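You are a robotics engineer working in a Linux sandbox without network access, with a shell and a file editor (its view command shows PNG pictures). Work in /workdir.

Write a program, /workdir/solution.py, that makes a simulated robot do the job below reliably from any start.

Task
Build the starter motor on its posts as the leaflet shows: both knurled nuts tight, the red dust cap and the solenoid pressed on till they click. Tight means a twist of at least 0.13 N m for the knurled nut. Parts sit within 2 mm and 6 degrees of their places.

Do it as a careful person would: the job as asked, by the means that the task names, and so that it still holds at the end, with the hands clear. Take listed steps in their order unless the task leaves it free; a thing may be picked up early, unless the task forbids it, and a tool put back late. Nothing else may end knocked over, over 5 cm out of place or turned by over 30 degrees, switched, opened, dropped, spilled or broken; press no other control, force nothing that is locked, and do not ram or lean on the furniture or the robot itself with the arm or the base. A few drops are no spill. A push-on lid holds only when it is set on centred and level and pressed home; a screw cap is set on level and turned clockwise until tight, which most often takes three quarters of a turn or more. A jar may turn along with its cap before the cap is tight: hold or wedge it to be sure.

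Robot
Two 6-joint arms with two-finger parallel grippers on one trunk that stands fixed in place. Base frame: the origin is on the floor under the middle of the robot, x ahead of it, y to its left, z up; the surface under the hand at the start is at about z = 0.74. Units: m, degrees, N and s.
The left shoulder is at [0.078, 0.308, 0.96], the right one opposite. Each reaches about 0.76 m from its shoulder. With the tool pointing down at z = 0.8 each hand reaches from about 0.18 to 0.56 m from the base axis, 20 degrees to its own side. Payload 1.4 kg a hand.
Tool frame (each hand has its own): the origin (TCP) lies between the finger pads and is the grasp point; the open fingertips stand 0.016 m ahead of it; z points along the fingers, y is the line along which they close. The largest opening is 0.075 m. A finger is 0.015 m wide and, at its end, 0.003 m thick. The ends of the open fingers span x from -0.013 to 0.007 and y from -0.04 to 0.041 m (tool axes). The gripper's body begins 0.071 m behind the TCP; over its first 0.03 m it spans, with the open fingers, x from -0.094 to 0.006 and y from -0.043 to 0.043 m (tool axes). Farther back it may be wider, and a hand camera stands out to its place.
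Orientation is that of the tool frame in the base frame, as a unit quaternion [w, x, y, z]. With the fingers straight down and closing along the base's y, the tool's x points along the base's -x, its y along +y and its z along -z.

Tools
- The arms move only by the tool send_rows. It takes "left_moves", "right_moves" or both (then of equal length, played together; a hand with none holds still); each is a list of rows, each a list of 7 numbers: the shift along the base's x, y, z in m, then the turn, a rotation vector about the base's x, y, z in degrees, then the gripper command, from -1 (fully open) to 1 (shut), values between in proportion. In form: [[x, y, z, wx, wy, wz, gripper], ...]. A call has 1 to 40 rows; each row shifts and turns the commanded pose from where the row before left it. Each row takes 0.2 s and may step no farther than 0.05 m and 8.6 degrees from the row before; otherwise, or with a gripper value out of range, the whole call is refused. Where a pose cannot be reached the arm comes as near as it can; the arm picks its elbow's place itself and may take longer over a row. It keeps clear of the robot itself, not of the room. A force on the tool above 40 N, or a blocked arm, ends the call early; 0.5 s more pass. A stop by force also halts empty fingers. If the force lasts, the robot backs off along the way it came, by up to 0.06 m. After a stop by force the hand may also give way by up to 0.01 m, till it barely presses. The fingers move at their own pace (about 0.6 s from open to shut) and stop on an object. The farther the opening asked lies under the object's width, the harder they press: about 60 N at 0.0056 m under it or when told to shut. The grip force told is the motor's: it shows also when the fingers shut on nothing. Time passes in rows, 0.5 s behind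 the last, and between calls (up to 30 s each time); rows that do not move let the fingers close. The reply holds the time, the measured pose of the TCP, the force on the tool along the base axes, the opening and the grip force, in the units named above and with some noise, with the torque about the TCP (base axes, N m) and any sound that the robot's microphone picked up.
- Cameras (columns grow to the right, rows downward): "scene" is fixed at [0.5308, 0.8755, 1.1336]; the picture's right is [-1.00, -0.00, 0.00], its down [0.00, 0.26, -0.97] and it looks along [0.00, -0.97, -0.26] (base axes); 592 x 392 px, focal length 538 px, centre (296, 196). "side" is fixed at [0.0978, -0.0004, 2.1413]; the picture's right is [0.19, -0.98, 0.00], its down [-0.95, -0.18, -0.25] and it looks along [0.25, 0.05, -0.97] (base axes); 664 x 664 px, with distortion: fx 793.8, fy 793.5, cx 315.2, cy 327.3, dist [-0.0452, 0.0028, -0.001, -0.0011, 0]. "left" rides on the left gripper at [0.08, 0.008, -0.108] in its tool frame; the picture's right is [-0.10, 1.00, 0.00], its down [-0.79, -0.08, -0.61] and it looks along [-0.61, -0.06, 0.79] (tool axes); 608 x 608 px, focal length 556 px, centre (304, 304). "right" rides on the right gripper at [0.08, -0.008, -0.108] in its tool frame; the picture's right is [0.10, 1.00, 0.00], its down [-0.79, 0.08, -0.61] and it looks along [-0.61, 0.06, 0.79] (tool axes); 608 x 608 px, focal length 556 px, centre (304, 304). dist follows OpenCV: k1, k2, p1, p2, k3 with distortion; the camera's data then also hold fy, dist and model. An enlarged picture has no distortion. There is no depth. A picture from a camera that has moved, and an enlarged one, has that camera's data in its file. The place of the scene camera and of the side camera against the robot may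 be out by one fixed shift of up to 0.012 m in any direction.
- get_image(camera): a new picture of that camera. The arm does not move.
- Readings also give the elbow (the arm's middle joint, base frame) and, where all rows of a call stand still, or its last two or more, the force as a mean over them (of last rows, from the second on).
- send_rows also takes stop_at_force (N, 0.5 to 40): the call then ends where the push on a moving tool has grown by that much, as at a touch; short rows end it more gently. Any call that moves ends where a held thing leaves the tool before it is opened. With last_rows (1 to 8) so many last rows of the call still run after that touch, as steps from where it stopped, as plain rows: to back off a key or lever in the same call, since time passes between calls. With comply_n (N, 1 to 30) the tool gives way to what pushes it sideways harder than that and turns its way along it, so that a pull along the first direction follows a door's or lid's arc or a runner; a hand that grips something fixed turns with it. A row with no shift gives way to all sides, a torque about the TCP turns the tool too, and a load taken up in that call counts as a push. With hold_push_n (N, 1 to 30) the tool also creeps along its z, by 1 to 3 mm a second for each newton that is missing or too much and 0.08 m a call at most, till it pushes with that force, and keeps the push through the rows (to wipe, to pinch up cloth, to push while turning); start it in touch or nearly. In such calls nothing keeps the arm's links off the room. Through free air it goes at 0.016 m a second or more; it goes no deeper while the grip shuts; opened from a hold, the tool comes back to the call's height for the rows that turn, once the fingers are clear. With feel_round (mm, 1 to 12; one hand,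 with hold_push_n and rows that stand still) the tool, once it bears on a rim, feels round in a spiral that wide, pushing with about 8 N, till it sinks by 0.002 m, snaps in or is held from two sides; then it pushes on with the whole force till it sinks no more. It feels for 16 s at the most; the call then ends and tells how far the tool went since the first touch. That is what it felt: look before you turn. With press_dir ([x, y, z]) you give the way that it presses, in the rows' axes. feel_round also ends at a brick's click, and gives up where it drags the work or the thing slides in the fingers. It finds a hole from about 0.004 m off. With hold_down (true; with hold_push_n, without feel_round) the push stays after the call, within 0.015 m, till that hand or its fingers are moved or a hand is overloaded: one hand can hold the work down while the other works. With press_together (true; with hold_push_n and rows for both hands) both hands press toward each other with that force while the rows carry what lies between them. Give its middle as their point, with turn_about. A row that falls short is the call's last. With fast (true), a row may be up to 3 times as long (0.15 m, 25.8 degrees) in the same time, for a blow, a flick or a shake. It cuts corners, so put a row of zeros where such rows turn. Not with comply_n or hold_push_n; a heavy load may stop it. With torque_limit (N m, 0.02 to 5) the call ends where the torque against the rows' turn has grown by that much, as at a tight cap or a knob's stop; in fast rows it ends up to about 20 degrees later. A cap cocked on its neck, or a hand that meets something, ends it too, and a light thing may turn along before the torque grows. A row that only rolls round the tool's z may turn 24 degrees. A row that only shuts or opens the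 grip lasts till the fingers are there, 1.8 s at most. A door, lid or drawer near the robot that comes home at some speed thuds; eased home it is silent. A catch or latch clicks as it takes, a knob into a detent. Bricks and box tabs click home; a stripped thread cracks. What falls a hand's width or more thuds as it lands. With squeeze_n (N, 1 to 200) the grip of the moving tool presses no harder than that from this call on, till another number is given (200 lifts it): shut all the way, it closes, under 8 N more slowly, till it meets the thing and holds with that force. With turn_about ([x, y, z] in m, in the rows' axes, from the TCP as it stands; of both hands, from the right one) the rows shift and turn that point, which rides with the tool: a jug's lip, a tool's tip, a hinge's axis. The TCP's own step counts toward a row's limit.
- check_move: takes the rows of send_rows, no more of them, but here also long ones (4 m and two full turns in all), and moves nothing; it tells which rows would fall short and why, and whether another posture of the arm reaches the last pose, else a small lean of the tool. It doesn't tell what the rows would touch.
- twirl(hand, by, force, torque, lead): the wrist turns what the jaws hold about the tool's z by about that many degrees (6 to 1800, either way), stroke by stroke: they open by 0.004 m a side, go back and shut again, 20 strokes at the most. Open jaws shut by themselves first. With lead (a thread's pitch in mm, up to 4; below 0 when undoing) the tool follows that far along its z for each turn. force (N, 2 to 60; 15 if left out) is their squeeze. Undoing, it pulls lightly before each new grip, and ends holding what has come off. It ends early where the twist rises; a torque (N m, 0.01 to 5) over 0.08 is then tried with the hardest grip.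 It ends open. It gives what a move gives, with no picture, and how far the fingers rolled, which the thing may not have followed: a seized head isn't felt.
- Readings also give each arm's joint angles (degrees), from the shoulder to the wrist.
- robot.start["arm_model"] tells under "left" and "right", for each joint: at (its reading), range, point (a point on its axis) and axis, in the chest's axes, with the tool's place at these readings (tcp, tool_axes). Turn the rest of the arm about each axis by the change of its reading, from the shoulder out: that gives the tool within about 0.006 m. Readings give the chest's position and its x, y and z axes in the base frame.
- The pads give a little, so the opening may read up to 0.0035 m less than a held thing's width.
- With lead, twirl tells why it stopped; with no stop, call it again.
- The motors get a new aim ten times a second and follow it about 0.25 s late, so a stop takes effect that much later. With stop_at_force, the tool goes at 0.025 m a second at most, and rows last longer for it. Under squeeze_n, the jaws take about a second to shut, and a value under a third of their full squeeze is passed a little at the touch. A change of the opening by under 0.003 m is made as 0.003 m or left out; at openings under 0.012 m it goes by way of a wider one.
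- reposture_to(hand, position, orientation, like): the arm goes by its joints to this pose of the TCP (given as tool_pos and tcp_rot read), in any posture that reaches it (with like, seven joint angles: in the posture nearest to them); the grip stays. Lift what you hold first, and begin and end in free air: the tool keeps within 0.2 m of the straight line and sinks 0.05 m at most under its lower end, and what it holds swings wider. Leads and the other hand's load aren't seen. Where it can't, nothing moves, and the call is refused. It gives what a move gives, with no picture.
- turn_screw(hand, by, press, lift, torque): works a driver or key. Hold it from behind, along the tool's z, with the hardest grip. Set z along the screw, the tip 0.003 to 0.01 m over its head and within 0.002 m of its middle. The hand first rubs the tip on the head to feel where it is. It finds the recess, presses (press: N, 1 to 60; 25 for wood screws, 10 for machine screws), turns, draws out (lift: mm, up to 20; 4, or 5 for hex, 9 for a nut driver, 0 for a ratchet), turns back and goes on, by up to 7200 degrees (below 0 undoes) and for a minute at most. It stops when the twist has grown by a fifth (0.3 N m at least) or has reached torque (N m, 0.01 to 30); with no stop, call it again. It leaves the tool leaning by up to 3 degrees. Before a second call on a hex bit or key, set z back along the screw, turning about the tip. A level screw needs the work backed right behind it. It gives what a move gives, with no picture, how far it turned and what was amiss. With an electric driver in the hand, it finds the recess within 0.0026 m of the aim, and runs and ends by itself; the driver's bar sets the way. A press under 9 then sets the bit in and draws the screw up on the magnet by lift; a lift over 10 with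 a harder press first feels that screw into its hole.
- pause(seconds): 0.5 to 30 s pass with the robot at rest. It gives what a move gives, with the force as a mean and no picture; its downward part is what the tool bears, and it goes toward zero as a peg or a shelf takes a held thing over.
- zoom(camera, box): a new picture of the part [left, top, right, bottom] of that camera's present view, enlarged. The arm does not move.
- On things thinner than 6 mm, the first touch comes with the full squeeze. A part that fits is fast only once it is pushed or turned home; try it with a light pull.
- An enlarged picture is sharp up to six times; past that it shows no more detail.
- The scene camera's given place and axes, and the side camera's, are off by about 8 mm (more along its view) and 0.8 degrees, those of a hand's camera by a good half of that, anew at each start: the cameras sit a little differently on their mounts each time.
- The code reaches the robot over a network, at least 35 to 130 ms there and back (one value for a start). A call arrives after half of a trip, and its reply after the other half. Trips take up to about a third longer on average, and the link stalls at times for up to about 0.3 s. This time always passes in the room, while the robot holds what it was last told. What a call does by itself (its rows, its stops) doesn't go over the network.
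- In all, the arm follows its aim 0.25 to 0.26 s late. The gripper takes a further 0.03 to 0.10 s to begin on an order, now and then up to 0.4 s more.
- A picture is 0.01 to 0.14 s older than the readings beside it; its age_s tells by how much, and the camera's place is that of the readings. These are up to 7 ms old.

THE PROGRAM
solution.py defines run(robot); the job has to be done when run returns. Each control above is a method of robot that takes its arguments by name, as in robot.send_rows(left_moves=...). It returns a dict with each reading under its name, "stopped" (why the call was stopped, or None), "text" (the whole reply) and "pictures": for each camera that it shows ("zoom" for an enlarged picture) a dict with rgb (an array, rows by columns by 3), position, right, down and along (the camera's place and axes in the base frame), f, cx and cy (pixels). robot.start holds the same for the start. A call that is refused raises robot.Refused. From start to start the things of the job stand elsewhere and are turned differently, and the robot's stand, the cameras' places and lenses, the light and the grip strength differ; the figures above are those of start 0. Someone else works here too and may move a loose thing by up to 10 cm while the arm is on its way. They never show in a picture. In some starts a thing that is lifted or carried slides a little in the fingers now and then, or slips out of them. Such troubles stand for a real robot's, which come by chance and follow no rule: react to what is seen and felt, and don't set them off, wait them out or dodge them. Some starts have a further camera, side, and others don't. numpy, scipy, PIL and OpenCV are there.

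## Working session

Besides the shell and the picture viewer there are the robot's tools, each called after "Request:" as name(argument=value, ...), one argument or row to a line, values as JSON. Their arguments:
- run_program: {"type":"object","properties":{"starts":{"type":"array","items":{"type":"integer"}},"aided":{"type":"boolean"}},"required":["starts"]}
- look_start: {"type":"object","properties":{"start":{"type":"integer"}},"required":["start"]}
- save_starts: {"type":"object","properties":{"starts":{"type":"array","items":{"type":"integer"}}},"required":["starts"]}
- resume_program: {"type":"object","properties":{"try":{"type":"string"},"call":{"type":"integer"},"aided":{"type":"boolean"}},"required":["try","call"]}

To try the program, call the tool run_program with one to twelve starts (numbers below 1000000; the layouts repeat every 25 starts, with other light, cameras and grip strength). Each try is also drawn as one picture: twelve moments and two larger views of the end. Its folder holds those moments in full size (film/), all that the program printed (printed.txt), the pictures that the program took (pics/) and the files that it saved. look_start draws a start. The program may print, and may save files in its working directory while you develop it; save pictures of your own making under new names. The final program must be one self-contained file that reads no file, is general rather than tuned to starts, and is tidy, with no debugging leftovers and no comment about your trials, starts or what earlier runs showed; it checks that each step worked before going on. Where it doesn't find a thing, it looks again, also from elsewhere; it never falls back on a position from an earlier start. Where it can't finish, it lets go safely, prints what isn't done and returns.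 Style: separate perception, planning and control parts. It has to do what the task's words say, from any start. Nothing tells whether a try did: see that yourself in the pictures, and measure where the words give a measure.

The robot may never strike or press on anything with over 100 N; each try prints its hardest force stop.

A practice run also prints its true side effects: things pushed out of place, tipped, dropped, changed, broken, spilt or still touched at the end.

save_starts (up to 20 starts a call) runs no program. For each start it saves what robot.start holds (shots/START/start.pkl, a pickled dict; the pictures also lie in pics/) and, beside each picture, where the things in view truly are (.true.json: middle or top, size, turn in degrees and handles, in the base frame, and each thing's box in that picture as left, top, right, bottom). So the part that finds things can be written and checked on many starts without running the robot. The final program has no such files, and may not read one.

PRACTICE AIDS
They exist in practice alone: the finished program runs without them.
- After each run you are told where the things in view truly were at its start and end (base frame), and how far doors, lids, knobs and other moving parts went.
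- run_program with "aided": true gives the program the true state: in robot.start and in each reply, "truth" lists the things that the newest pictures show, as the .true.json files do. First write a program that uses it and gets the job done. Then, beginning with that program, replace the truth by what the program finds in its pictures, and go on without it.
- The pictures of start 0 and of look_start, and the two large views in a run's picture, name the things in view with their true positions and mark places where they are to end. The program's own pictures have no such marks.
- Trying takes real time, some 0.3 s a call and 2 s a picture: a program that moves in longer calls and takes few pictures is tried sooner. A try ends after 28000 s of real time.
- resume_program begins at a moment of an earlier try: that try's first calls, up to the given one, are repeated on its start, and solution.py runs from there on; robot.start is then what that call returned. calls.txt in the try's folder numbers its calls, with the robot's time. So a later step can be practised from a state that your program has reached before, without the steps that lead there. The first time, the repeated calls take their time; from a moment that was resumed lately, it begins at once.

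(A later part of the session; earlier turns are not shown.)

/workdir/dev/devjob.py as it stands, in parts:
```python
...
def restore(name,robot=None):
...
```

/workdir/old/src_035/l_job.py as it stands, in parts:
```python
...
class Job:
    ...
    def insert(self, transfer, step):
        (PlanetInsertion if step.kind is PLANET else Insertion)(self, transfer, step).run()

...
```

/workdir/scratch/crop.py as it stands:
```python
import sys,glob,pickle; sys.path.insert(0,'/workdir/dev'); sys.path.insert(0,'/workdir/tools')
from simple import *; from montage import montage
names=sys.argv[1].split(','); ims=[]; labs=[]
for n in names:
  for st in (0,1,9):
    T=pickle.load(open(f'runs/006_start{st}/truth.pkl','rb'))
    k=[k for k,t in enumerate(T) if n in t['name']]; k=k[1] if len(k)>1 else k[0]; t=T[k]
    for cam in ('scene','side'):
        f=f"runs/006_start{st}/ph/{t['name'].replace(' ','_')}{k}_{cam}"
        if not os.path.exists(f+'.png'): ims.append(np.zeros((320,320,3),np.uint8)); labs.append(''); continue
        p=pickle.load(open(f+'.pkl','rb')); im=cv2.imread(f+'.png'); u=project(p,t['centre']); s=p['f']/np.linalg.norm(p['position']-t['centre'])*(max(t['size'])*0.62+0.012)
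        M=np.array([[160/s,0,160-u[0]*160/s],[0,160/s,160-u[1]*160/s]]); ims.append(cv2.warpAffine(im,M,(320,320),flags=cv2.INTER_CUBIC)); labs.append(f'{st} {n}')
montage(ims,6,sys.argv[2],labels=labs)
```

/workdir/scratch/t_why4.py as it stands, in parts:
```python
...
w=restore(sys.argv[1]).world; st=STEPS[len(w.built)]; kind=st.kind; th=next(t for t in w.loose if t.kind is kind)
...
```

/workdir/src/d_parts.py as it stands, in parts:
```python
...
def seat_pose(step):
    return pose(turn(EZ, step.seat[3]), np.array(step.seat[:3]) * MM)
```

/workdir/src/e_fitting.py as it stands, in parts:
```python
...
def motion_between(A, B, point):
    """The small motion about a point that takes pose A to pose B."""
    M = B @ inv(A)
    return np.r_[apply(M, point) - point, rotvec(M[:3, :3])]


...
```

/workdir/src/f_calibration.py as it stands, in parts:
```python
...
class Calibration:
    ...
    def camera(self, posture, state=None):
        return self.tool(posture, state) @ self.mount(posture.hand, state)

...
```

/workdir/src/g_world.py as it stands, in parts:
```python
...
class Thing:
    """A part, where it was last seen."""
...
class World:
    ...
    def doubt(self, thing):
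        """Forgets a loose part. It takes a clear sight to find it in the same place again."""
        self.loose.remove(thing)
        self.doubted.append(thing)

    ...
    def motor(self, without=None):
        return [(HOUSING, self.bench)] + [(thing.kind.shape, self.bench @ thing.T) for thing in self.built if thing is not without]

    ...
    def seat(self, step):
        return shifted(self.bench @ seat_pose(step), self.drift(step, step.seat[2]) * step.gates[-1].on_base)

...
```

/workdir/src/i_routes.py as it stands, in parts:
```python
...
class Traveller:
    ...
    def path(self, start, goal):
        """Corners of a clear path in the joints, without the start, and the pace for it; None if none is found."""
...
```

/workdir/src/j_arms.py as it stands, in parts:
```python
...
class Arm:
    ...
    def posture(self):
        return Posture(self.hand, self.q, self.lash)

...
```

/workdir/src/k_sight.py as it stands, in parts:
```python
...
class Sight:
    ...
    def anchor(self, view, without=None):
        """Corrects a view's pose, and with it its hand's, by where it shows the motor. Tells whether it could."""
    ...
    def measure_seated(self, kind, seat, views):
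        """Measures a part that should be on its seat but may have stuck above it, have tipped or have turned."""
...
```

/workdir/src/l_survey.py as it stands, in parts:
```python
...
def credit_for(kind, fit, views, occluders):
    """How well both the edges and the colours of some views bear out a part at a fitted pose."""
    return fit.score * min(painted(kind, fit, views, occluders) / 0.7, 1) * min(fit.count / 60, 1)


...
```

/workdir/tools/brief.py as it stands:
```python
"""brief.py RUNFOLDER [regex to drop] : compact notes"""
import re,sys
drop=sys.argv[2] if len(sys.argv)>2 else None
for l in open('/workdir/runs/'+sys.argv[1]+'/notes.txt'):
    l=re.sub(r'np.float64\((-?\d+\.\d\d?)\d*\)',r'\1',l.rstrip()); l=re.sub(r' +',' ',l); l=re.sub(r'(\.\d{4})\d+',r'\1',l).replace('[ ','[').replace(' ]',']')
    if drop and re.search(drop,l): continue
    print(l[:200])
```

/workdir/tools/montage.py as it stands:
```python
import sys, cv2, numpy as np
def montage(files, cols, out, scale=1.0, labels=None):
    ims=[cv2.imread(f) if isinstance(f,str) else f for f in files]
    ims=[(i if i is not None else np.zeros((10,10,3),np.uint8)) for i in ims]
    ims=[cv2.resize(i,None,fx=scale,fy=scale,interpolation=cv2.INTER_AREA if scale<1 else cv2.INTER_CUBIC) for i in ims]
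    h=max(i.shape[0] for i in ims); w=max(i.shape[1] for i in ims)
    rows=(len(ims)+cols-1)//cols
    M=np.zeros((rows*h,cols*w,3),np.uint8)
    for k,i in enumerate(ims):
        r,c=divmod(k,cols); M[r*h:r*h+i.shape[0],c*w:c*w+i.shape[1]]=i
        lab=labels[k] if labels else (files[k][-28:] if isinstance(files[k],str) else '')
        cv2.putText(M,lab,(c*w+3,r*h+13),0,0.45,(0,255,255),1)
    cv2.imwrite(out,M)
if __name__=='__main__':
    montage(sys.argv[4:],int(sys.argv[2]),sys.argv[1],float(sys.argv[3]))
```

```bash
cd /workdir; cat src/h_grasps.py
```

```text
from g_world import *

SPIN_STEP = 15
TYPICAL_SQUEEZE_COST = 0.3
# A planet has to stand out so far under the fingertips to catch its pin before they meet the ring's rim.
PLANET_LEAD = 4.8 * MM


def leaning_tool(azimuth, tilt):
    """Tool axes with the fingers leaning from straight down toward a heading, closing level."""
    z = heading(azimuth) * math.sin(math.radians(tilt)) - EZ * math.cos(math.radians(tilt))
    y = heading(azimuth + 90)
    return np.column_stack([cross(y, z), y, z])


def spins(turns):
    poses = np.tile(np.eye(4), (len(turns), 1, 1))
    poses[:, :3, :3] = Rotation.from_euler("z", np.reshape(turns, (-1, 1)), degrees=True).as_matrix()
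    return poses


def symmetries(kind):
    """The motions that leave a part looking the same."""
    turns = spins(np.arange(0, 360, kind.period or SPIN_STEP))
    return np.concatenate([turns, end_for_end(kind) @ turns]) if kind.flips else turns


def spun_toward(kind, T, other):
    """Of the poses in which a part looks as it does at T, the one that is turned most like another."""
    poses = T @ spins(np.arange(0, 360, kind.period or 2))
    return poses[np.einsum("nij,ij->n", poses[:, :3, :3], other[:3, :3]).argmax()]


def end_for_end(kind):
    return pose(turn(EX, 180), EZ * kind.height)


# An aim of the tool at a hold is a row of: its turn about the part's axis, its tilt, a point of its pads (mm from their
# middle, and from their tips), and the height on the part (mm) that this point is put at.
def usual_aims(kind, hold):
    span = hold.z1 - hold.z0
    heights = np.arange(hold.z0 - 4, hold.z1 + 6, 1.5) if span < 15 else np.linspace(hold.z0 + 4, hold.z1 - 4, 6)
    turns = [a for a in hold.turns or range(0, 360, SPIN_STEP) if a < (kind.period or 1)]
    aims = list(itertools.product(turns, range(-130, 141, 10), [0], [5] + [13] * (span > 11), heights))
    if kind is NUT:
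        aims += itertools.product([0], (-140, -130, -120, 120, 130, 140), [0], [2.5], heights)
    if kind is PLANET:
        aims += itertools.product([0], range(-45, -9, 5), [-4.8], [0], [hold.z1 - 2.3])
    return np.array(aims, float)


def random_aims(hold, seed, count=20000):
    rng = np.random.default_rng(seed)
    turns = rng.choice(hold.turns, count) if hold.turns else rng.uniform(0, 360, count)
    return np.c_[turns, rng.uniform((-180, -4, 0.3, hold.z0 - 2), (180, 4, 9, hold.z1 + 2), (count, 4))]


def aimed_tools(hold, aims):
    """The poses of the tool, in the part's frame, for some aims at a hold."""
    turns, tilt, aside, depth, height = aims.T
    tools = np.tile(np.eye(4), (len(aims), 1, 1))
    tools[:, :3, :3] = Rotation.from_euler("y", 180 - tilt[:, None], degrees=True).as_matrix()
    tools[:, :3, 3] = (np.r_[hold.at, 0] + np.outer(height, EZ) - tools[:, :3, 0] * aside[:, None]
                       - tools[:, :3, 2] * (16 - depth[:, None])) * MM
    return spins(turns) @ tools


def pad_contact(hold, aims):
    """Length (mm) and middle height of the line along which the pads touch a hold, allowing for a small miss."""
    _, tilt, aside, depth, height = aims.T[..., None]
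    heights, lengths = np.arange(hold.z0 + 0.25, hold.z1, 0.5), []
    sin, cos = np.sin(np.radians(tilt)), np.cos(np.radians(tilt))
    for miss in (-1.5, 1.5, 0):
        x, z = aside - miss * cos - (heights - height) * sin, 16 - depth + miss * sin - (heights - height) * cos
        front, back = (np.interp(z, FINGER_SECTIONS[::-1, 0], FINGER_SECTIONS[::-1, k]) for k in (1, 2))
        touching = (np.abs(z) < 16) & (x < front) & (x > np.maximum(back, -12))
        lengths.append(0.5 * touching.sum(1))
    return np.min(lengths, 0), touching @ heights / np.maximum(touching.sum(1), 1)


# A way to hold a part: the tool's pose in the part's frame, its cost, the width and the height at which the pads bear,
# the tool's tilt, and whether only the corners of the fingers hold.
Grip = namedtuple("Grip", "tool cost width contact tilt shallow")


def least_contact(kind, hold):
    return min(1.2 if kind is PLANET else 3.5 if kind.grams > 12 else 2.5, hold.z1 - hold.z0 - 0.8)


def grips_at(kind, hold, aims, least):
    """The grips for those of some aims at a hold that give a least length (mm) of contact."""
    length, height = pad_contact(hold, aims)
    tools, width = aimed_tools(hold, aims), hold.width * MM
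    part = Obstacles([(kind.shape, np.eye(4))])

    def clear(rows, *misses):
        for miss in misses:
            if rows.any():
                rows[rows] = part.clearance(raised(tools[rows], EZ * miss * MM), width + 2 * MM, width + 4 * MM, enough=MM) > 0.3 * MM
        return rows

    good = clear(length >= least, 0)
    forgiving = clear(good.copy(), -1.2, 1.2)
    _, tilt, _, depth, _ = aims.T
    cost = (1 + kind.grams / 140) * (2 / np.maximum(length, 1) - 0.08) + 0.15 * (depth < 10) + 0.5 * ~forgiving
    cost += 0.4 * bool(hold.at[1] and not hold.turns)
    return [Grip(tools[k], cost[k], width, height[k] * MM, tilt[k], depth[k] == 0) for k in np.flatnonzero(good)]


class Grips:
    """Some grips on a kind of part, as arrays. Each makes a group with those that differ only by the part's symmetry."""

    def __init__(self, kind, grips, taken=False):
        motions, self.taken = symmetries(kind), taken
        self.listed, self.groups, self.group = grips, len(grips), np.repeat(np.arange(len(grips)), len(motions))
        tools, self.cost, self.width, self.contact, self.tilt, self.shallow = (np.array(column)[self.group] for column in zip(*grips))
        self.tools = np.tile(motions, (len(grips), 1, 1)) @ tools


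@functools.lru_cache(2)
def grips_of(kind):
    return Grips(kind, [grip for hold in kind.holds for grip in grips_at(kind, hold, usual_aims(kind, hold), least_contact(kind, hold))])


class Load(Thing):
    """A part in a hand: its pose in the tool frame, and the grip that it was taken with."""

    def __init__(self, kind, T, grip):
        super().__init__(kind, T)
        self.grip, self.width = grip, grip.width

    def grips(self):
        """The grip as it is now."""
        return Grips(self.kind, [self.grip._replace(tool=inv(self.T), cost=0.0)], taken=True)


def raised(tools, by):
    tools = np.array(tools)
    tools[..., :3, 3] += by
    return tools


def raised_along(tool, shifts):
    return raised(np.tile(tool, (len(shifts), 1, 1)), shifts)


def comes_from_above(tools):
    return (np.abs(tools[:, 2, 1]) < 0.55) & (tools[:, 2, 2] < 0.2)


def reach_cost(hand, tools):
    """How awkward tool poses are for an arm; infinite where it can't take them."""
    q, margin = solve_joints(hand, tools)
    cost = 2.0 / np.maximum(margin, 1) + 0.3 * (np.abs(q[:, 4] - 90) / 60) ** 2 + 0.1 * (q[:, 5] / 100) ** 2
    cost += (np.maximum(55 - q[:, 2], 0) / 16) ** 2
    room = trunk_gap(hand, tools)
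    return np.where((margin > 4.5) & (room > 3 * MM), cost + 0.5 * (room < 18 * MM), np.inf)


# How the hand comes to a part or leaves it: the grip used, how far above the pose the part is let go, the opening,
# the straight way of the open hand into free air, and that of the hand with the part once it has lifted it free.
Access = namedtuple("Access", "cost index lift opening way carry")


def headroom(world, thing, T):
    """How far a part has to rise from a pose to come free of any holder, or of the motor, that it is in."""
    skin = apply(T, thing.kind.shape.skin)
    middle = apply(T, thing.kind.shape.middle)[:2]
    points = np.vstack([apply(at, shape.skin) for shape, at in [(HOLDERS, world.bench), *world.motor()]])
    around = np.linalg.norm(points[:, :2] - middle, axis=1) < min(thing.kind.shape.girth, np.linalg.norm(skin[:, :2] - middle, axis=1).max()) + MM
    return max(points[around, 2].max(initial=0) - skin[:, 2].min() + 5 * MM, 10 * MM)


class Setting:
    """A part, and all that is in the way of a hand that moves it."""

    def __init__(self, world, thing):
        self.world, self.thing, self.others = world, thing, world.obstacles(without=thing)


class Site:
    """A pose of a part, and what each grip costs there. The costs are guesses until they have been checked.

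    At a tight site, as on the motor, the hand keeps only a little distance from other things."""

    def __init__(self, setting, T, step=None, grips=None, tight=False):
        self.setting, self.world, self.thing, self.others = setting, setting.world, setting.thing, setting.others
        self.T, self.up, self.step, self.grips = T, T[2, :3], step, grips or grips_of(self.thing.kind)
        self.headroom = (step.gates[0].height - step.seat[2] + 12) * MM if step else headroom(self.world, self.thing, T)
        self.lifts = np.unique(np.linspace(0, step.slide if step else 0, 8).round()) * MM
        if self.thing.kind is PLANET and step:
            self.lifts = self.lifts[-1:]
        self.tight = tight or self.world.on_motor(apply(T, self.thing.kind.shape.middle))
        self.least, self.margins = (0.7 * MM, (2.0, 4.0)) if self.tight else (2.5 * MM, (5.0, 9.0))
        self.checked, self.costs = {}, {hand: self.guess(hand) for hand in HANDS}

    def tools(self, rows):
        return self.T @ self.grips.tools[rows]

    def guess(self, hand):
        tools, kind = self.T @ self.grips.tools, self.thing.kind
        cost = np.full(len(tools), np.inf)
        least, most = self.step.tilts if self.step else ANY_TILT
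        rows = np.flatnonzero(comes_from_above(tools) & (self.grips.tilt >= least) & (self.grips.tilt <= most))
        if self.step and kind is PLANET:
            rows = rows[self.grips.shallow[rows]]
            rows = rows[transformed(self.grips.tools[rows], gripper_points(self.grips.width[rows]))[..., 2].min(1) > PLANET_LEAD]
        cost[rows] = reach_cost(hand, tools[rows]) * (1 + self.grips.shallow[rows])
        if self.step and kind is PLANET:
            cost += 0.06 * np.maximum(-15 - self.grips.tilt, 0)
        if not self.step and not self.grips.taken:
            rows = np.flatnonzero(np.isfinite(cost) & self.grips.shallow)
            cost[rows[~self.can_touch_down(tools[rows])]] = np.inf
        rows = np.flatnonzero(np.isfinite(cost))
        cost[rows] += 0.5 * reach_cost(hand, raised(tools[rows], EZ * self.headroom))
        above_ground = ground_clearance(self.world, tools[rows], self.grips.width[rows] + 10 * MM)
        cost[rows] += np.where(above_ground > 1.4 * MM, 2 * MM / np.maximum(above_ground, MM) - 0.05, np.inf)
        for side, failed in self.world.failed_tools:
            alike = (np.einsum("nij,ij->n", tools[:, :3, :3], failed[:3, :3]) > 2.8) & (np.linalg.norm(tools[:, :3, 3] - failed[:3, 3], axis=1) < 0.025)
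            cost += 0.7 * alike * (side == hand)
        lever = np.abs(self.grips.contact - kind.height / 2) * math.hypot(*self.T[:2, 2])
        return cost + 1.5 * np.abs(tools[:, 2, 1]) + lever * kind.grams * 0.12 + TYPICAL_SQUEEZE_COST

    def can_touch_down(self, tools):
        """Whether the fingertips can be set on the ground round a part that lies flat, with nothing else touching."""
        world, middle = self.world, apply(self.T, self.thing.kind.shape.middle)
        level = world.ground(middle)
        if abs(self.T[2, 2]) < 0.99 or middle[2] - level > 8 * MM or not len(tools):
            return np.zeros(len(tools), bool)
        points = transformed(tools, gripper_points(np.full(len(tools), 30 * MM)))
        sink = points[..., 2].min(1) - level
        heights = points[..., 2] - sink[:, None]
        free = (heights > world.ground(points, 7 * MM) - 0.1 * MM) & ((heights > level + MM) | (world.ground(points, -3 * MM) >= level))
        return free.all(1) & (self.others.clearance(raised(tools, -np.outer(sink, EZ)), 16 * MM, 30 * MM, enough=3 * MM) > 2 * MM)

    def best_of_groups(self, hand):
        return self.costs[hand].reshape(self.grips.groups, -1).min(1)

    def check(self, hand, group):
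        """The best access with a grip of a group, or None where checking it has made it dearer."""
        rows = np.flatnonzero((self.grips.group == group) & np.isfinite(self.costs[hand]))
        rows = rows[np.argsort(self.costs[hand][rows])]
        if (hand, rows[0]) in self.checked:
            return self.checked[hand, rows[0]]
        cramped = self.others.wrist_clearance(hand, self.tools(rows)) < 2 * MM
        if cramped.any():
            self.costs[hand][rows[cramped]] = np.inf
            return None
        rows = np.array([k for k in rows[:8] if (hand, k) not in self.checked])
        widths = self.grips.width[rows]
        least, margins = self.least, self.margins
        best = {}
        for lift, margin in itertools.product(self.lifts[::-1], margins):
            live = np.array([(lift, margin) == (self.lifts[-1], margins[0]) or k in best for k in rows])
            openings = np.minimum(widths[live] + 2 * margin * MM, FULL_OPENING)
            room = self.others.clearance(raised(self.tools(rows[live]), EZ * lift), widths[live], openings, enough=8 * MM)
            for k, opening, space in zip(rows[live], openings, room):
                cost = least / max(space, 1e-4) * 1.5 + 1.2 * lift / max(self.lifts[-1], 15 * MM) + 0.1 * (margin == margins[0])
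                if space > least and (k not in best or cost < best[k][0]):
                    best[k] = cost, lift, opening
        for k in rows:
            ways = self.ways_out(hand, k, *best[k][1:]) if k in best else None
            self.costs[hand][k] += np.inf if ways is None else best[k][0] - TYPICAL_SQUEEZE_COST
            self.checked[hand, k] = None if ways is None else Access(self.costs[hand][k], k, *best[k][1:], *ways)
        return None

    def ways_out(self, hand, index, lift, opening):
        """The ways into free air of the open hand and of the hand with the part, or None."""
        tool, width, shape = self.tools(index), self.grips.width[index], self.thing.kind.shape
        way = way_out(hand, raised(tool, EZ * lift), opening, [self.others, Obstacles([(shape, self.T)])])
        rising = raised_along(tool, np.outer(np.linspace(lift, self.headroom, 6)[1:], EZ))
        if way is None or self.others.clearance(rising, width, width, enough=2 * MM).min() < 0.8 * MM:
            return None
        carry = way_out(hand, rising[-1], width, [self.others], (shape, inv(self.grips.tools[index])))
        return None if carry is None else (way, carry)


def way_out(hand, tool, opening, obstacles, load=None):
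    """The shortest straight way that takes a hand into free air: up, back along its fingers, or aslant."""
    closing, back = tool[:3, 1], -tool[:3, 2]
    lengths = np.array([4, 10, 18, 28, 40, 55, 70, 85, 100, 120, 140, 160]) * MM
    aside = unit(cross(closing, EZ))
    for direction in [unit(EZ - closing[2] * closing), back, unit(back + EZ)] + [unit(EZ + k * aside) for k in (1, -1)]:
        tools = raised_along(tool, np.outer(lengths, direction))
        room = np.min([obstacles[0].wrist_clearance(hand, tools)] + [some.clearance(tools, opening, opening, load) for some in obstacles], 0)
        good = np.minimum.accumulate(room) > (2.5 if load else 0.7) * MM
        good &= np.minimum.accumulate(solve_joints(hand, tools)[1]) > 3
        good &= (np.minimum.accumulate(room[::-1])[::-1] > 11 * MM) & (lengths > 25 * MM)
        if good.any():
            return direction * lengths[good.argmax()]
    return None


def spare_grips(site):
    """Grips for a loose part that is hard to get at: those of very many, drawn at random, that fit where it lies."""
    kind, fitting = site.thing.kind, []
    for hold, seed in itertools.product(kind.holds, range(8)):
        aims, least = random_aims(hold, seed), least_contact(kind, hold) * (0.6 if site.tight and kind.grams < 12 else 1)
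        tools, opening = site.T @ aimed_tools(hold, aims), (hold.width + 2 * site.margins[0]) * MM
        rows = np.flatnonzero(comes_from_above(tools))
        rows = rows[np.isfinite(np.minimum(*(reach_cost(hand, tools[rows]) for hand in HANDS)))][:3000]
        rows = rows[pad_contact(hold, aims[rows])[0] >= least][:1500]
        rows = rows[ground_clearance(site.world, tools[rows], opening) > 1.4 * MM]
        if len(rows):
            rows = rows[site.others.clearance(tools[rows], hold.width * MM, opening, enough=3 * MM) > site.least]
            fitting += grips_at(kind, hold, aims[rows[:25]], least) if len(rows) else []
    return fitting and Grips(kind, fitting)


class InHand:
    """The start of a route for a part that a hand holds already."""

    def __init__(self, world, hand, load):
        self.setting, self.hand, self.grips, self.up = Setting(world, load), hand, load.grips(), -load.T[2, :3]

    def best_of_groups(self, hand):
        return np.array([0.0 if hand == self.hand else np.inf])

    def check(self, hand, group):
        return True


Transfer = namedtuple("Transfer", "cost hand source target take give")


def transfer_costs(source, target):
    style = source.grips.cost.reshape(source.grips.groups, -1)[:, 0]
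    return np.array([style + source.best_of_groups(hand) + target.best_of_groups(hand) for hand in HANDS])


def best_transfer(source, target, at_most=np.inf):
    """The cheapest way to carry a part from one site to another in one grip."""
    while True:
        costs = transfer_costs(source, target)
        side, group = np.unravel_index(costs.argmin(), costs.shape)
        if not costs[side, group] < at_most:
            return None
        give = target.check(HANDS[side], group)
        take = give and source.check(HANDS[side], group)
        if take:
            return Transfer(costs[side, group], HANDS[side], source, target, take, give)
```

```bash
cd /workdir/scratch; cat > t_seat36.py <<'EOF'
import sys; sys.path.insert(0,'/workdir/dev')
from devjob import *
for n in (307,310):
    job=restore(f'/workdir/runs/041_start36/n/{n}.pkl'); w=job.world; st=STEPS[len(w.built)]
    V=job.saved['views']
    for without in (None,Thing(st.kind,seat_pose(st))):
        out=[]
        for v in V:
            v.camera=job.calibration.camera(v.posture); v.doubt=job.calibration.doubt(v.posture,v.doubt_point); job.rig.arms[v.posture.hand].fix=np.eye(4)
            job.sight.anchor(v,without); out.append(round(v.anchor_score,2))
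        fit=job.sight.measure_seated(st.kind,w.seat(st),V)
        print(n,st.kind.name,bool(without),out,fit.scores,motion_between(w.seat(st),fit.T,w.seat(st)[:3,3])*1000, credit_for(st.kind,fit,V,w.motor()))
EOF
python3 t_seat36.py; cat t_why4.py; python3 t_why4.py ../runs/041_start43/crash.pkl
```

```text
307 end bracket False [np.float64(0.25), np.float64(0.42)] [0.81 0.85] [ 2.57 -1.87  0.6   0.89  0.52 12.46] 0.8283170173253
307 end bracket True [np.float64(0.32), np.float64(0.63)] [0.81 0.84] [ 0.92 -1.7  -1.19 -0.73  0.9  11.7 ] 0.8227819803474229
310 end bracket False [np.float64(0.53), np.float64(0.45)] [0.78 0.33] [ 0.18 -0.56 -1.01  2.1   2.71  5.77] 0.5488356141494096
310 end bracket True [np.float64(0.84), np.float64(0.65)] [0.78 0.75] [-0.09  0.29 -0.34  3.15  1.68  6.68] 0.7660967904126547
from t_route import *
from collections import Counter
w=restore(sys.argv[1]).world; st=STEPS[len(w.built)]; kind=st.kind; th=next(t for t in w.loose if t.kind is kind)
print(kind.name,(th.middle/MM).round(),'axis',th.T[:3,2],'bench',w.bench[:3,3],'near',[(t.kind.name,round(np.linalg.norm(t.middle-th.middle)/MM)) for t in w.loose if t is not th and np.linalg.norm(t.middle-th.middle)<.11])
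S=Site(Setting(w,th),th.T)
for h in HANDS:
    T=S.T@S.grips.tools; a=comes_from_above(T); q,m=solve_joints(h,T); b=a&(m>4.5); c=b&(trunk_gap(h,T)>3*MM); d=np.isfinite(S.costs[h])
    print(h,'attitude',a.sum(),'reach',b.sum(),'trunk',c.sum(),'ground',d.sum(), 'best trunk gap',trunk_gap(h,T[b]).max(initial=-1)/MM)
t=time.time(); G=spare_grips(S); print('spare',G and G.groups,time.time()-t)
if G:
    A=Site(S.setting,th.T,grips=G); print([np.isfinite(A.costs[h]).sum() for h in HANDS])
t=time.time(); tr,c=next_transfer(S,st); print(tr and (tr.hand,tr.cost,tr.target.step is not None),c,time.time()-t)Traceback (most recent call last):
  File "/workdir/scratch/t_why4.py", line 3, in <module>
    w=restore(sys.argv[1]).world; st=STEPS[len(w.built)]; kind=st.kind; th=next(t for t in w.loose if t.kind is kind)
                                                                           ~~~~^^^^^^^^^^^^^^^^^^^^^^^^^^^^^^^^^^^^^^
StopIteration
```

```bash
cd /workdir; python3 tools/brief.py 041_start43 | tail -40 | cut -c1-260
```

```text
235 897.7 found missing [] doubtful [('planet carrier', 0.33)]
236 910.9 candidate kind planet carrier merit 0.12 credit 0.09 at [674.21 -174.58 752.69] score [0.19 0.13 0.19] n [111 105 108]
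237 910.9 candidate kind planet carrier merit 0.11 credit 0.29 at [672.07 -20.78 752.81] score [0.26 0.29 0.31] n [405 388 397]
238 910.9 candidate kind planet carrier merit 0.11 credit 0.07 at [674.65 -196.97 752.87] score [0.18 0.08 0.13] n [110 106 109]
239 910.9 found missing ['planet carrier'] doubtful []
240 921.6 candidate kind planet carrier merit 0.12 credit 0.13 at [672.56 -98.8 752.73] score [0.18 0.42 0.15] n [72 87 70]
241 921.6 candidate kind planet carrier merit 0.11 credit 0.13 at [674.69 -216.74 752.4] score [0.12 0.15 0.32] n [261 333 123]
242 921.6 candidate kind planet carrier merit 0.1 credit 0.17 at [667.7 -36.88 752.47] score [0.3 0.28 0.25] n [155 143 156]
243 921.6 found missing ['planet carrier'] doubtful []
FOUND
244 959.0 candidate kind planet carrier merit 0.12 credit 0.24 at [561.44 101.34 758.67] score [0.3 0.38 0.24] n [342 359 414]
245 959.0 candidate kind planet carrier merit 0.11 credit 0.28 at [670.98 -23.21 752.8] score [0.3 0.24 0.3] n [403 250 248]
246 959.0 candidate kind planet carrier merit 0.11 credit 0.34 at [669.36 145.85 752.46] score [0.46 0.26 0.29] n [393 392 201]
247 959.0 found missing [] doubtful [('planet carrier', 0.34)]
248 975.2 candidate kind planet carrier merit 0.12 credit 0.24 at [561.44 101.34 758.67] score [0.3 0.38 0.24] n [342 359 414]
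249 975.2 candidate kind planet carrier merit 0.11 credit 0.28 at [670.98 -23.21 752.8] score [0.3 0.24 0.3] n [403 250 248]
250 975.2 candidate kind planet carrier merit 0.11 credit 0.35 at [674.25 -182.69 752.51] score [0.32 0.3 0.43] n [336 394 356]
251 975.2 found missing [] doubtful [('planet carrier', 0.35)]
252 993.2 candidate kind planet carrier merit 0.12 credit 0.24 at [561.44 101.34 758.67] score [0.3 0.38 0.24] n [342 359 414]
253 993.2 candidate kind planet carrier merit 0.12 credit 0.25 at [483.62 143.01 785.17] score [0.26 0.24] n [431 349]
254 993.2 candidate kind planet carrier merit 0.12 credit 0.28 at [669.25 -25.44 753.08] score [0.32 0.3 0.22] n [229 410 277]
255 993.2 found missing ['planet carrier'] doubtful []
FOUND
256 993.2 TROUBLE trouble the planet carrier can't be found
257 1036.8 candidate kind planet carrier merit 0.13 credit 0.33 at [670.21 67.7 752.7] score [0.28 0.37 0.36] n [220 229 91]
258 1036.8 candidate kind planet carrier merit 0.12 credit 0.25 at [554.14 92.55 759.54] score [0.27 0.36 0.3] n [396 164 405]
259 1036.8 candidate kind planet carrier merit 0.11 credit 0.33 at [670.65 -123.19 752.44] score [0.36 0.3] n [328 411]
260 1036.8 found missing [] doubtful [('planet carrier', 0.33)]
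261 1048.1 candidate kind planet carrier merit 0.12 credit 0.25 at [554.14 92.55 759.54] score [0.27 0.36 0.3] n [396 164 405]
262 1048.1 candidate kind planet carrier merit 0.12 credit 0.28 at [196.38 421.86 752.69] score [0.28] n [296]
263 1048.1 candidate kind planet carrier merit 0.11 credit 0.33 at [670.65 -123.19 752.44] score [0.36 0.3] n [328 411]
264 1048.1 found missing [] doubtful [('planet carrier', 0.33)]
265 1064.0 candidate kind planet carrier merit 0.15 credit 0.32 at [528.87 101.84 765.04] score [0.26 0.46 0.49] n [298 298 222]
266 1064.0 candidate kind planet carrier merit 0.12 credit 0.25 at [554.14 92.55 759.54] score [0.27 0.36 0.3] n [396 164 405]
267 1064.0 candidate kind planet carrier merit 0.12 credit 0.28 at [196.38 421.86 752.69] score [0.28] n [296]
268 1064.0 found missing [] doubtful []
FOUND planet carrier 0.32 [529 102 765] t76
269 1064.0 TROUBLE trouble the planet carrier can't be gripped where it seems to lie
GAVE UP the planet carrier could not be put in its place ['fit the planet carrier']
STEP end call 493 t 1089 real 1811 in calls 956 cpu 336 MB 371
```

```bash
cd /workdir; python3 tools/brief.py 041_start43 'candidate|found' | tail -32 | cut -c1-220; ls runs/041_start43 runs/041_start43/film; tail -30 runs/041_start43/printed.txt | cut -c1-200
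```

```text
116 339.6 miss miss [0.51 -0.37 1.35 -0.27 -0.32 -0.04] foot [0.01 -0.6 64.65]
117 341.3 swing foot [-0.24 0.93 61.68] strain [-0.13 0.54 -0.4 0.47 -0.02 0.12]
118 342.4 swing foot [-0.23 1.02 60.37] strain [-0.15 0.41 -0.22 0.37 -0.1 0.13]
119 343.4 swing foot [0.1 1.17 60.14] strain [-0.14 0.54 -0.22 0.44 -0.22 0.13]
120 344.5 swing foot [0.04 0.97 57.78] strain [-0.15 0.38 -0.18 0.67 -0.19 0.14]
121 348.5 after score [0.72 0.71] n [600 387] moved [-0.17 0.27 -0.16 -0.07 0.06 2.49] anchors [0.71 0.69] paint 0.75
STEP s3 call 188 t 348 real 709 in calls 396 cpu 87 MB 371
122 348.5 == kind planet carrier hand left cost 2.9 tilt 60.0 lift 0.021 direct True
123 361.9 locate score [0.6] n [351] moved [-3.11 2.5 -0.02 -0.61 0.12 0.19] paint 0.91
124 365.0 at grip miss [0.99 -0.47 0.82 -0.12 -0.36 0.23]
125 367.7 shut width 0.0 miss [0.4 0.16 -0.41 0.13 0.06 0.22]
126 370.4 TROUBLE trouble the grip has missed the planet carrier
127 370.4 == kind planet carrier hand left cost 3.0 tilt 10.0 lift 0.031 direct True
128 379.2 locate score [0.18] n [407] moved [0.98 -3.97 0.28 0.32 0.04 36.56] paint 0.03
129 379.2 TROUBLE trouble the planet carrier is not where it was
FOUND planet carrier 0.40 [527 109 763] t84
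142 419.4 TROUBLE trouble the planet carrier can't be gripped where it seems to lie
FOUND
FOUND
FOUND planet carrier 0.30 [674 -43 755] t81
180 614.1 TROUBLE trouble the planet carrier can't be gripped where it seems to lie
FOUND
FOUND
FOUND
FOUND planet carrier 0.42 [672 -130 753] t76
231 876.8 TROUBLE trouble the planet carrier can't be gripped where it seems to lie
FOUND
FOUND
FOUND planet carrier 0.32 [529 102 765] t76
269 1064.0 TROUBLE trouble the planet carrier can't be gripped where it seems to lie
GAVE UP the planet carrier could not be put in its place ['fit the planet carrier']
STEP end call 493 t 1089 real 1811 in calls 956 cpu 336 MB 371
runs/041_start43:
calls.txt
crash.pkl
end.pkl
film
film.png
find061.pkl
find141.pkl
find154.pkl
find166.pkl
find179.pkl
find192.pkl
find204.pkl
find217.pkl
find230.pkl
find243.pkl
find255.pkl
find268.pkl
log.pkl
n
notes.txt
pics
printed.txt
s0.pkl
s1.pkl
s2.pkl
s3.pkl
solution.py

runs/041_start43/film:
00_0s.png
01_40s.png
02_64s.png
03_139s.png
04_183s.png
05_267s.png
06_330s.png
07_466s.png
08_580s.png
09_810s.png
10_956s.png
11_1089s.png
```

```bash
cd /workdir; cat src/l_survey.py; cat tools/crop.py; ls runs/041_start43/n | sed -n 1,200p | tr '\n' ' ' | tail -c 600
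```

```text
from k_sight import *

CELL = 2.5 * MM
LEAST_CREDIT, CLEAR_CREDIT = 0.3, 0.52
# Parts are looked for in this order. Those of one tier may look alike, and compete for what is seen.
TIERS = ([FRAME], [ARMATURE, CAP], [SOLENOID, RING, BRUSH_PLATE], [BRACKET, COVER, PINION], [CARRIER, PLUNGER, FORK],
         [NUT, PLANET, SPRING])
KEY_PAINTS = {kind: kind.shape.paints[:1] for kind in KINDS} | {ARMATURE: ["copper"], PINION: ["brass", "dark"], SOLENOID: ["brass", "black"]}


def board_from_afar(view):
    """The middle of the board as a fixed camera shows it."""
    xs, ys = np.meshgrid(np.arange(0.1, 0.8, 0.004), np.arange(-0.45, 0.5, 0.004), indexing="ij")
    points = np.dstack([xs, ys, 0 * xs + TABLE_HEIGHT + BOARD_THICKNESS])
    pixels = view.project(points).astype(np.float32)
    top = cv2.remap(view.rgb, pixels[..., 0], pixels[..., 1], cv2.INTER_LINEAR).astype(float) + 10
    blue = ((top[..., 2] / top[..., 0] > 1.25) & (top[..., 1] > 55)).astype(np.float32)
    cover = cv2.GaussianBlur(cv2.blur(blue, (137, 75), borderType=cv2.BORDER_CONSTANT), (0, 0), 3)
    return points.reshape(-1, 3)[cover.argmax()]


def housing_from_afar(view):
    starts, near = [], board_from_afar(view)
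    for yaw in range(0, 360, 10):
        T = pose(turn(EZ, yaw), near)
        merit, shift = slide_search(HOUSING, T, view, 70, grain=1.5, most=200)
        starts.append((merit, slid(T, view, shift, apply(T, HOUSING.middle))))
    starts.sort(key=lambda start: -start[0])
    return max((fit_pose(HOUSING, T, [view], stiffness(40, (1, 1, 8)), slack=5) for _, T in starts[:4]),
               key=lambda fit: fit.score)


def coverage(view, points, bodies):
    """How well a view shows what is at some points, from 0 to 1."""
    shown = cv2.erode(open_map(view, bodies), np.ones((25, 25), np.uint8), borderValue=0)
    return look_up(shown, view, points) * np.minimum(0.45 / np.linalg.norm(points - view.eye, axis=-1), 1) ** 2


def find_table(views, world):
    """The corners of the stretch of the table on which parts can lie: from its near edge to the leaflet's foot."""
    xs, ys = np.meshgrid(np.arange(0.05, 0.85, CELL), np.arange(-0.55, 0.55, 4 * CELL), indexing="ij")
    points = np.dstack([xs, ys, 0 * xs + world.board_top - BOARD_THICKNESS])
    shown = [look_up(open_map(view, []), view, points) for view in views]
    ground = sum(free * look_up(paint_map(view, paint), view, points) for view, free in zip(views, shown) for paint in ("board", "wood"))
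    edge = xs[((ground - 0.3 * sum(shown)) / (sum(shown) + 0.1)).sum(1).cumsum().argmin(), 0]
    return np.array([(min(edge, world.board[0] - BOARD_HALF[0]) - 0.01, world.board[1] - 0.49), world.board + (0.3, 0.49)])


def find_leaflet(views, world):
    """The pose of the leaflet, which leans on its stand behind the board."""
    foot = pose(world.bench[:3, :3], [*world.board, world.board_top - BOARD_THICKNESS])
    shifts = np.array(list(itertools.product(np.arange(0.15, 0.36, 0.007), np.arange(-0.15, 0.15, 0.007), [0])))
    a, b, _, d = LEAFLET.solids[0].top
    across, up = (grid.ravel() for grid in np.meshgrid(np.linspace(-0.14, 1.14, 20), np.linspace(-0.15, 0.9, 12)))
    points = apply(foot, a + np.outer(across, b - a) + np.outer(up, d - a) + shifts[:, None])
    signs = np.where((across > 0) & (across < 1) & (up > 0), 1, -1)
    votes = sum(look_up(open_map(view, world.motor()), view, points)
                * (look_up(cv2.dilate(paint_map(view, "white"), np.ones((5, 5), np.uint8)), view, points) - 0.5) @ signs for view in views)
    start = shifted(foot, foot[:3, :3] @ shifts[votes.argmax()])
    return fit_pose(LEAFLET, start, views, stiffness((10, 10, 1), (0.2, 1.5, 3)), world.motor(), 8, np.zeros(3)).T


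class Evidence:
    """How far some views agree that each cell of a space above the table holds the key paint of a kind."""

    def __init__(self, kind, views, masks, area, table):
        self.corner = np.r_[area[0], table - 3 * CELL]
        self.size = np.r_[(area[1] - area[0]) / CELL, (2 * kind.shape.radius + BOARD_THICKNESS) / CELL + 6].astype(int)
        sums = np.zeros((*self.size[::-1], 2), np.float32)
        for view, mask in zip(views, masks):
            image = np.max([paint_map(view, paint) for paint in KEY_PAINTS[kind]], 0)
            image = cv2.blur(np.dstack([np.minimum(image, mask), mask]), (2, 2), anchor=(0, 0))
            lens = np.array([[view.f, 0, view.centre[0] - SHRINK], [0, view.f, view.centre[1] - SHRINK], [0, 0, SHRINK]])
            projection = lens @ inv(view.camera)[:3] @ pose(np.eye(3) * CELL, self.corner)
            for k, layer in enumerate(sums):
                layer += cv2.warpPerspective(image, np.c_[projection[:, :2], projection[:, 2:] @ [k, 1]], tuple(self.size[:2].tolist()),
                                             flags=cv2.WARP_INVERSE_MAP | cv2.INTER_NEAREST)
        self.cells = np.ascontiguousarray((sums[..., 0] / (sums[..., 1] + 100)).T)

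    def at(self, middles, offsets):
        """For each of some middles the mean evidence at some offsets from it."""
        cells = ((middles[:, None] - self.corner + offsets) / CELL + 0.5).astype(np.int32)
        return self.cells.take(np.ravel_multi_index(cells.T, self.size, mode="clip")).mean(0)

    def spots(self, world, reach):
        """Places on the table within some reach of which there is something, but for those behind the leaflet's foot."""
        found = cv2.dilate((self.cells[:, :, 3:].max(2) > 0.45).astype(np.uint8), np.ones((2 * int(reach / CELL) + 1,) * 2, np.uint8))
        spots = np.argwhere(found) * CELL + self.corner[:2]
        x, y, _ = apply(inv(world.leaflet), np.c_[spots, spots[:, 0]]).T
        return spots[(x < 0) | (np.abs(y) > 0.215)]


def attitudes(kind):
    """The ways in which a part can rest on level ground, but for turns that hardly show."""
    turns = range(0, kind.period, 15) if kind in (FORK, BRACKET, BRUSH_PLATE) else [0]
    ways = [turn(EZ, a) @ turn(EY, tilt) for tilt in ([0] if kind.flips else [0, 180]) for a in turns]
    if kind.lying_tilt:
        ways += [turn(EZ, a) @ turn(EY, kind.lying_tilt) for a in range(0, 180 if kind.flips else 360, 10 if kind.height > 50 * MM else 20)]
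    return ways


def rest_heights(world, shape, R, spots):
    """The height of a shape's middle when it is let down, turned by R, on the table, and on the board at some spots."""
    axes = world.bench[:3, :3]
    points = (shape.skin - shape.middle) @ R.T @ axes
    points = points[np.argsort(points[:, 2])]
    points = points[points[:, 2] < points[0, 2] + BOARD_THICKNESS + 3 * MM]
    points = points[np.sort(np.unique(np.floor(points[:, :2] / (4 * MM)) @ [1, 999], return_index=True)[1])]
    local = (spots - world.board) @ axes[:2, :2]
    over = np.ones((len(spots), len(points)), bool)
    for k in (0, 1):
        places, rows = np.unique(np.round(local[:, k] / MM), return_inverse=True)
        over &= (np.abs(places[:, None] * MM + points[:, k]) < BOARD_HALF[k] - MM)[rows]
    return world.board_top - BOARD_THICKNESS - points[0, 2], over.any(1) * (world.board_top - points[over.argmax(1), 2])


def resting_places(world, kind, spots):
    """Attitudes of a part, each with the places of its middle at which it could rest so: level, or off the board's edge."""
    local = (spots - world.board) @ world.bench[:2, :2]
    for R in attitudes(kind):
        table, board = rest_heights(world, kind.shape, R, spots)
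        yield R, np.c_[spots, np.maximum(table, board)][world.on_board(spots, 5 * MM) | (board < table + 4 * MM)]
        for axis, side in itertools.product((0, 1), (-1, 1)):
            outward, beyond = world.bench[:3, axis] * side, local[:, axis] * side - BOARD_HALF[axis]
            near = spots[(beyond > -4 * MM) & (beyond < kind.shape.radius) & (np.abs(local[:, 1 - axis]) < BOARD_HALF[1 - axis] + 10 * MM)]
            if len(near) and (R[2, 2] > 0.9 and kind.stands or R[2, 2] < -0.9 and not kind.period or abs(R[:, 2] @ outward) > 0.3):
                for leaning in (turn(cross(EZ, outward), tilt) @ R for tilt in (13, 20, 28, 38)):
                    table, board = rest_heights(world, kind.shape, leaning, near)
                    yield leaning, np.c_[near, np.maximum(table, board)][np.abs(board - table + MM) < 3 * MM]


@functools.lru_cache(256)
def telling_points(kind, up):
    """Points, from its middle, at which a part shows its key paint when a direction of it is up, and points round those."""
    shape = Shape([solid for solid in kind.shape.solids if getattr(solid, "paint", None) in KEY_PAINTS[kind]])
    inside, outside = shape.bulk(), shape.bulk(3.0, 6.0)
    if KEY_PAINTS[kind][0] in ("steel", "copper", "brown"):
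        inside = shape.bulk(-2.0, 0.0, 600)
        inside = inside[np.isinf(kind.shape.cast(shape.middle + up, inside + np.array(up) * 3 * MM)[0])]
        outside = outside[np.argsort(np.linalg.norm(outside[:, None] - inside, axis=2).min(1))[:100]]
    return [np.random.default_rng(0).permutation(points)[:40] - kind.shape.middle for points in (inside, outside)]


def likely_places(world, kind, evidence, count):
    """Yields the places where a part would fill the evidence best, each with the ways in which it could lie there.

    A way is an attitude, places for the part's middle, and how well it would fill the evidence at each."""
    shape, ways = kind.shape, []
    for R, middles in resting_places(world, kind, evidence.spots(world, shape.radius / 3)):
        inside, outside = (points @ R.T for points in telling_points(kind, tuple(R[2].round())))
        for some, least in ((3, 0.12), (9, 0.25)):
            middles = middles[evidence.at(middles, inside[:some]) > least]
        if len(middles):
            ways.append((R, middles, evidence.at(middles, inside) - 0.85 * evidence.at(middles, outside)))
    for _ in range(count if ways else 0):
        _, middles, merits = max(ways, key=lambda way: way[2].max())
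        middle, best, here = middles[merits.argmax()], merits.max(), []
        if best < 0.06:
            return
        for R, middles, merits in ways:
            distances = np.linalg.norm(middles - middle, axis=1)
            near = (distances < 0.4 * shape.radius + 4 * MM) & (merits > 0.4 * best - 0.05)
            if near.any():
                here.append((R, middles[near], merits[near]))
            merits[distances < 0.8 * shape.radius] = -1
        yield sorted(here, key=lambda way: -way[2].max() - 0.1 * (way[0][2, 2] > 0.999))[:30]


def way_poses(shape, R, middles):
    poses = np.tile(pose(R), (len(middles), 1, 1))
    poses[:, :3, 3] = middles - R @ shape.middle
    return poses


def likeliest_ways(shape, ways, views, occluders, count=5):
    """Those poses among some ways of lying whose edges some views bear out best, and how well they do."""
    starts = []
    for R, middles, merits in ways:
        poses = way_poses(shape, R, middles)
        edges = [seen_edges(shape, poses[merits.argmax()], view, occluders, 80) for view in views]
        borne = sum(pose_merits(shape, poses, view, some, 1.6) for view, some in zip(views, edges))
        merits = borne / (sum(len(some[0]) for some in edges) + 20) + 0.25 * merits
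        starts.append((merits.max(), poses[merits.argmax()]))
    starts.sort(key=lambda start: -start[0])
    return starts[0][0], [T for _, T in starts[:count] + [start for start in starts[count:] if start[1][2, 2] > 0.999][:2]]


def best_views(shape, T, views, masks, count=3):
    """Those views that show the most of a shape, from different sides."""
    points, middle = apply(T, shape.bulk(count=50)), apply(T, shape.middle)
    shares = np.array([look_up(mask, view, points).mean() for view, mask in zip(views, masks)])
    merits = shares ** 2 / np.sqrt([view.pixel_size(middle) for view in views])
    lines = np.array([unit(view.eye - middle) for view in views])
    chosen = []
    while len(chosen) < count and shares[merits.argmax()] > 0.3 and merits.max() > 0:
        chosen.append(merits.argmax())
        merits *= np.clip(0.5 + np.linalg.norm(lines - lines[chosen[-1]], axis=1), 0, 1)
        merits[chosen[-1]] = 0
    return [views[k] for k in chosen]


def other_ways(kind, T):
    """Poses that differ from one only in ways that hardly show: turned about the axis, or end for end."""
    turns = spins(wrap(np.arange(0, kind.period, 12), kind.period)) if kind.period and kind is not FORK else np.eye(4)[None]
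    return T @ (np.concatenate([turns, end_for_end(kind) @ turns]) if kind in (NUT, CAP, RING) else turns)


def refined(kind, T, views, occluders, prior):
    """The best fit of a part among the ways in which it may lie where it was found. The way given wins a close call."""
    if kind is FRAME:
        return fit_part(kind, T, views, prior, occluders, 1.5)
    given, *others = other_ways(kind, T)
    if len(others) > 3:
        others.sort(key=lambda T: -support(kind, fit_pose(kind.shape, T, views, prior, occluders, 0.3, most=250), views, occluders))
    fits = [fit_pose(kind.shape, T, views, prior, occluders, 1.5) for T in [given, *others[:3]]]
    return max(fits, key=lambda fit: support(kind, fit, views, occluders) * (1.03 if fit is fits[0] else 1))


def painted(kind, fit, views, occluders):
    shares = [paint_share(kind, T, [view], occluders) for view, T in zip(views, fit.seen_at)]
    return np.average(shares, weights=fit.counts + 1e-6)


def support(kind, fit, views, occluders):
    """How much speaks for one fit of a part against others. Parts seldom lie upside down."""
    return (fit.score - 0.25) * math.sqrt(fit.count) * painted(kind, fit, views, occluders) * (1 - 0.06 * (fit.T[2, 2] < -0.7))


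def credit_for(kind, fit, views, occluders):
    """How well both the edges and the colours of some views bear out a part at a fitted pose."""
    return fit.score * min(painted(kind, fit, views, occluders) / 0.7, 1) * min(fit.count / 60, 1)


def grounded(world, kind, T):
    """A fitted pose made level and set on the ground, where it is nearly so."""
    middle, axis = apply(T, kind.shape.middle), T[:3, 2]
    tilt = min((0, kind.lying_tilt, 180), key=lambda tilt: abs(tilt - angle_between(axis, EZ)))
    if abs(tilt - angle_between(axis, EZ)) < 3 + 0.04 / kind.shape.radius:
        T = turned_about(T, aligning(axis, turn(EZ, yaw_of(axis)) @ turn(EY, tilt)[:, 2]), middle)
    drop = middle[2] - np.maximum(*rest_heights(world, kind.shape, T[:3, :3], middle[None, :2]))[0]
    return shifted(T, -EZ * drop * (abs(drop) < 4 * MM))


def candidates(world, kind, count, views, masks, area, breadth):
    """The likeliest things of a kind that some views show in an area, each with its credit as its score."""
    evidence = Evidence(kind, views, masks, area, world.board_top - BOARD_THICKNESS)
    shape, occluders, prior, places, things = kind.shape, world.bodies(), stiffness((4, 4, 1), (6, 6, 15)), [], []
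    for ways in likely_places(world, kind, evidence, 4 * (count + breadth)):
        poses = [way_poses(shape, R, middles)[merits.argmax()] for R, middles, merits in ways[:4]]
        near = best_views(shape, poses[0], views, masks)
        if near and any(least_paint_share(kind, T, near, occluders) > 0.15 for T in poses):
            places.append((*likeliest_ways(shape, ways, near, occluders), near))
        if len(places) == count + breadth:
            break
    for merit, starts, near in sorted(places, key=lambda place: -place[0])[:count + breadth // 2]:
        if sum(thing.score > 0.62 for thing in things) < count + (kind in TIERS[-1]):
            fit = max((fit_pose(shape, T, near, prior, occluders, 2.5, most=200) for T in starts),
                      key=lambda fit: support(kind, fit, near, occluders))
            if credit_for(kind, fit, near, occluders) > 0.7 * LEAST_CREDIT:
                fit = refined(kind, fit.T, near, occluders, prior)
                things.append(Thing(kind, grounded(world, kind, fit.T), credit_for(kind, fit, near, occluders)))
            note("candidate", kind=kind.name, merit=round(merit, 2), credit=round(credit_for(kind, fit, near, occluders), 2), at=apply(fit.T, kind.shape.middle) / MM, fit=fit)
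    return things


def is_certain(thing, sure, views, world):
    """Whether a part that has been found needs no closer look."""
    if thing.kind is FRAME:
        occluders = world.bodies(without=thing)
        if not label_turn(fit_pose(FRAME.shape, thing.T, views, stiffness(1, 1), occluders, 1.0), views, occluders)[2]:
            return False
    return thing.score > sure + 0.15 * (thing.T[2, 2] < -0.5 and not thing.kind.flips)


def overlap(a, b):
    """The larger share of either of two bodies that lies within the other's hull."""
    return max((p[0].hull_distance(apply(inv(p[1]) @ q[1], q[0].bulk(count=50))) < 0).mean() for p, q in ((a, b), (b, a)))


def find_things(world, wanted, views, area, breadth=5):
    """Adds to the world those of some kinds of things that the views show in an area. Returns the kinds not found."""
    wanted = list(wanted)
    for tier in TIERS:
        known = [body for body in world.bodies() if body[0] is not LEAFLET]
        masks = [open_map(view, known) for view in views] if set(tier) & set(wanted) else None
        found = [thing for kind in tier if kind in wanted
                 for thing in candidates(world, kind, wanted.count(kind), views, masks, area, breadth)]
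        for thing in sorted(found, key=lambda thing: -thing.score):
            least = CLEAR_CREDIT if world.is_doubted(thing) else LEAST_CREDIT
            if thing.kind in wanted and thing.score > least and all(overlap(thing.body, rival.body) < 0.25 for rival in world.loose):
                wanted.remove(thing.kind)
                world.loose.append(thing)
    return wanted
"""crop.py out cols size RUN:N[:k] ... : raw crops of noted views round the first shape"""
import sys; sys.path.insert(0,'/workdir/dev')
import os; out=os.path.abspath(sys.argv[1]); os.chdir('/workdir/scratch')
from devjob import *
cols,mm=int(sys.argv[2]),float(sys.argv[3]); ims=[]; S=1400//cols
for a in sys.argv[4:]:
    r,n,*k=a.split(':'); d=pickle.load(open('/workdir/runs/%s/n/%03d.pkl'%(r,int(n)),'rb'))
    for i,v in enumerate(d['views']):
        if k and int(k[0])!=i: continue
        p=d['shapes'][0][i][:3,3]+EZ*.004; u=v.project(p); h=mm*MM/v.pixel_size(p)
        im=cv2.warpAffine(v.rgb,np.array([[S/2/h,0,S/2-u[0]*S/2/h],[0,S/2/h,S/2-u[1]*S/2/h]]),(S,S),flags=cv2.INTER_CUBIC)
        im=(255*(im[:,:,::-1]/255.)**.7).astype(np.uint8).copy(); cv2.putText(im,'%s %s'%(r[-7:],n),(3,14),0,.5,(0,255,255)); ims.append(im)
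while len(ims)%cols: ims.append(np.zeros_like(ims[0]))
cv2.imwrite(out,np.vstack([np.hstack(ims[i:i+cols]) for i in range(0,len(ims),cols)]))
063.pkl 063_locate.jpg 068.pkl 068_locate.jpg 073.pkl 073_locate.jpg 076.pkl 076_load.jpg 078.pkl 078_load.jpg 083.pkl 083_after.jpg 085.pkl 085_locate.jpg 090.pkl 090_locate.jpg 093.pkl 093_load.jpg 095.pkl 095_load.jpg 097.pkl 097_load.jpg 104.pkl 104_load.jpg 106.pkl 106_load.jpg 108.pkl 108_after.jpg 110.pkl 110_locate.jpg 113.pkl 113_load.jpg 115.pkl 115_load.jpg 121.pkl 121_after.jpg 123.pkl 123_locate.jpg 128.pkl 128_locate.jpg 
```

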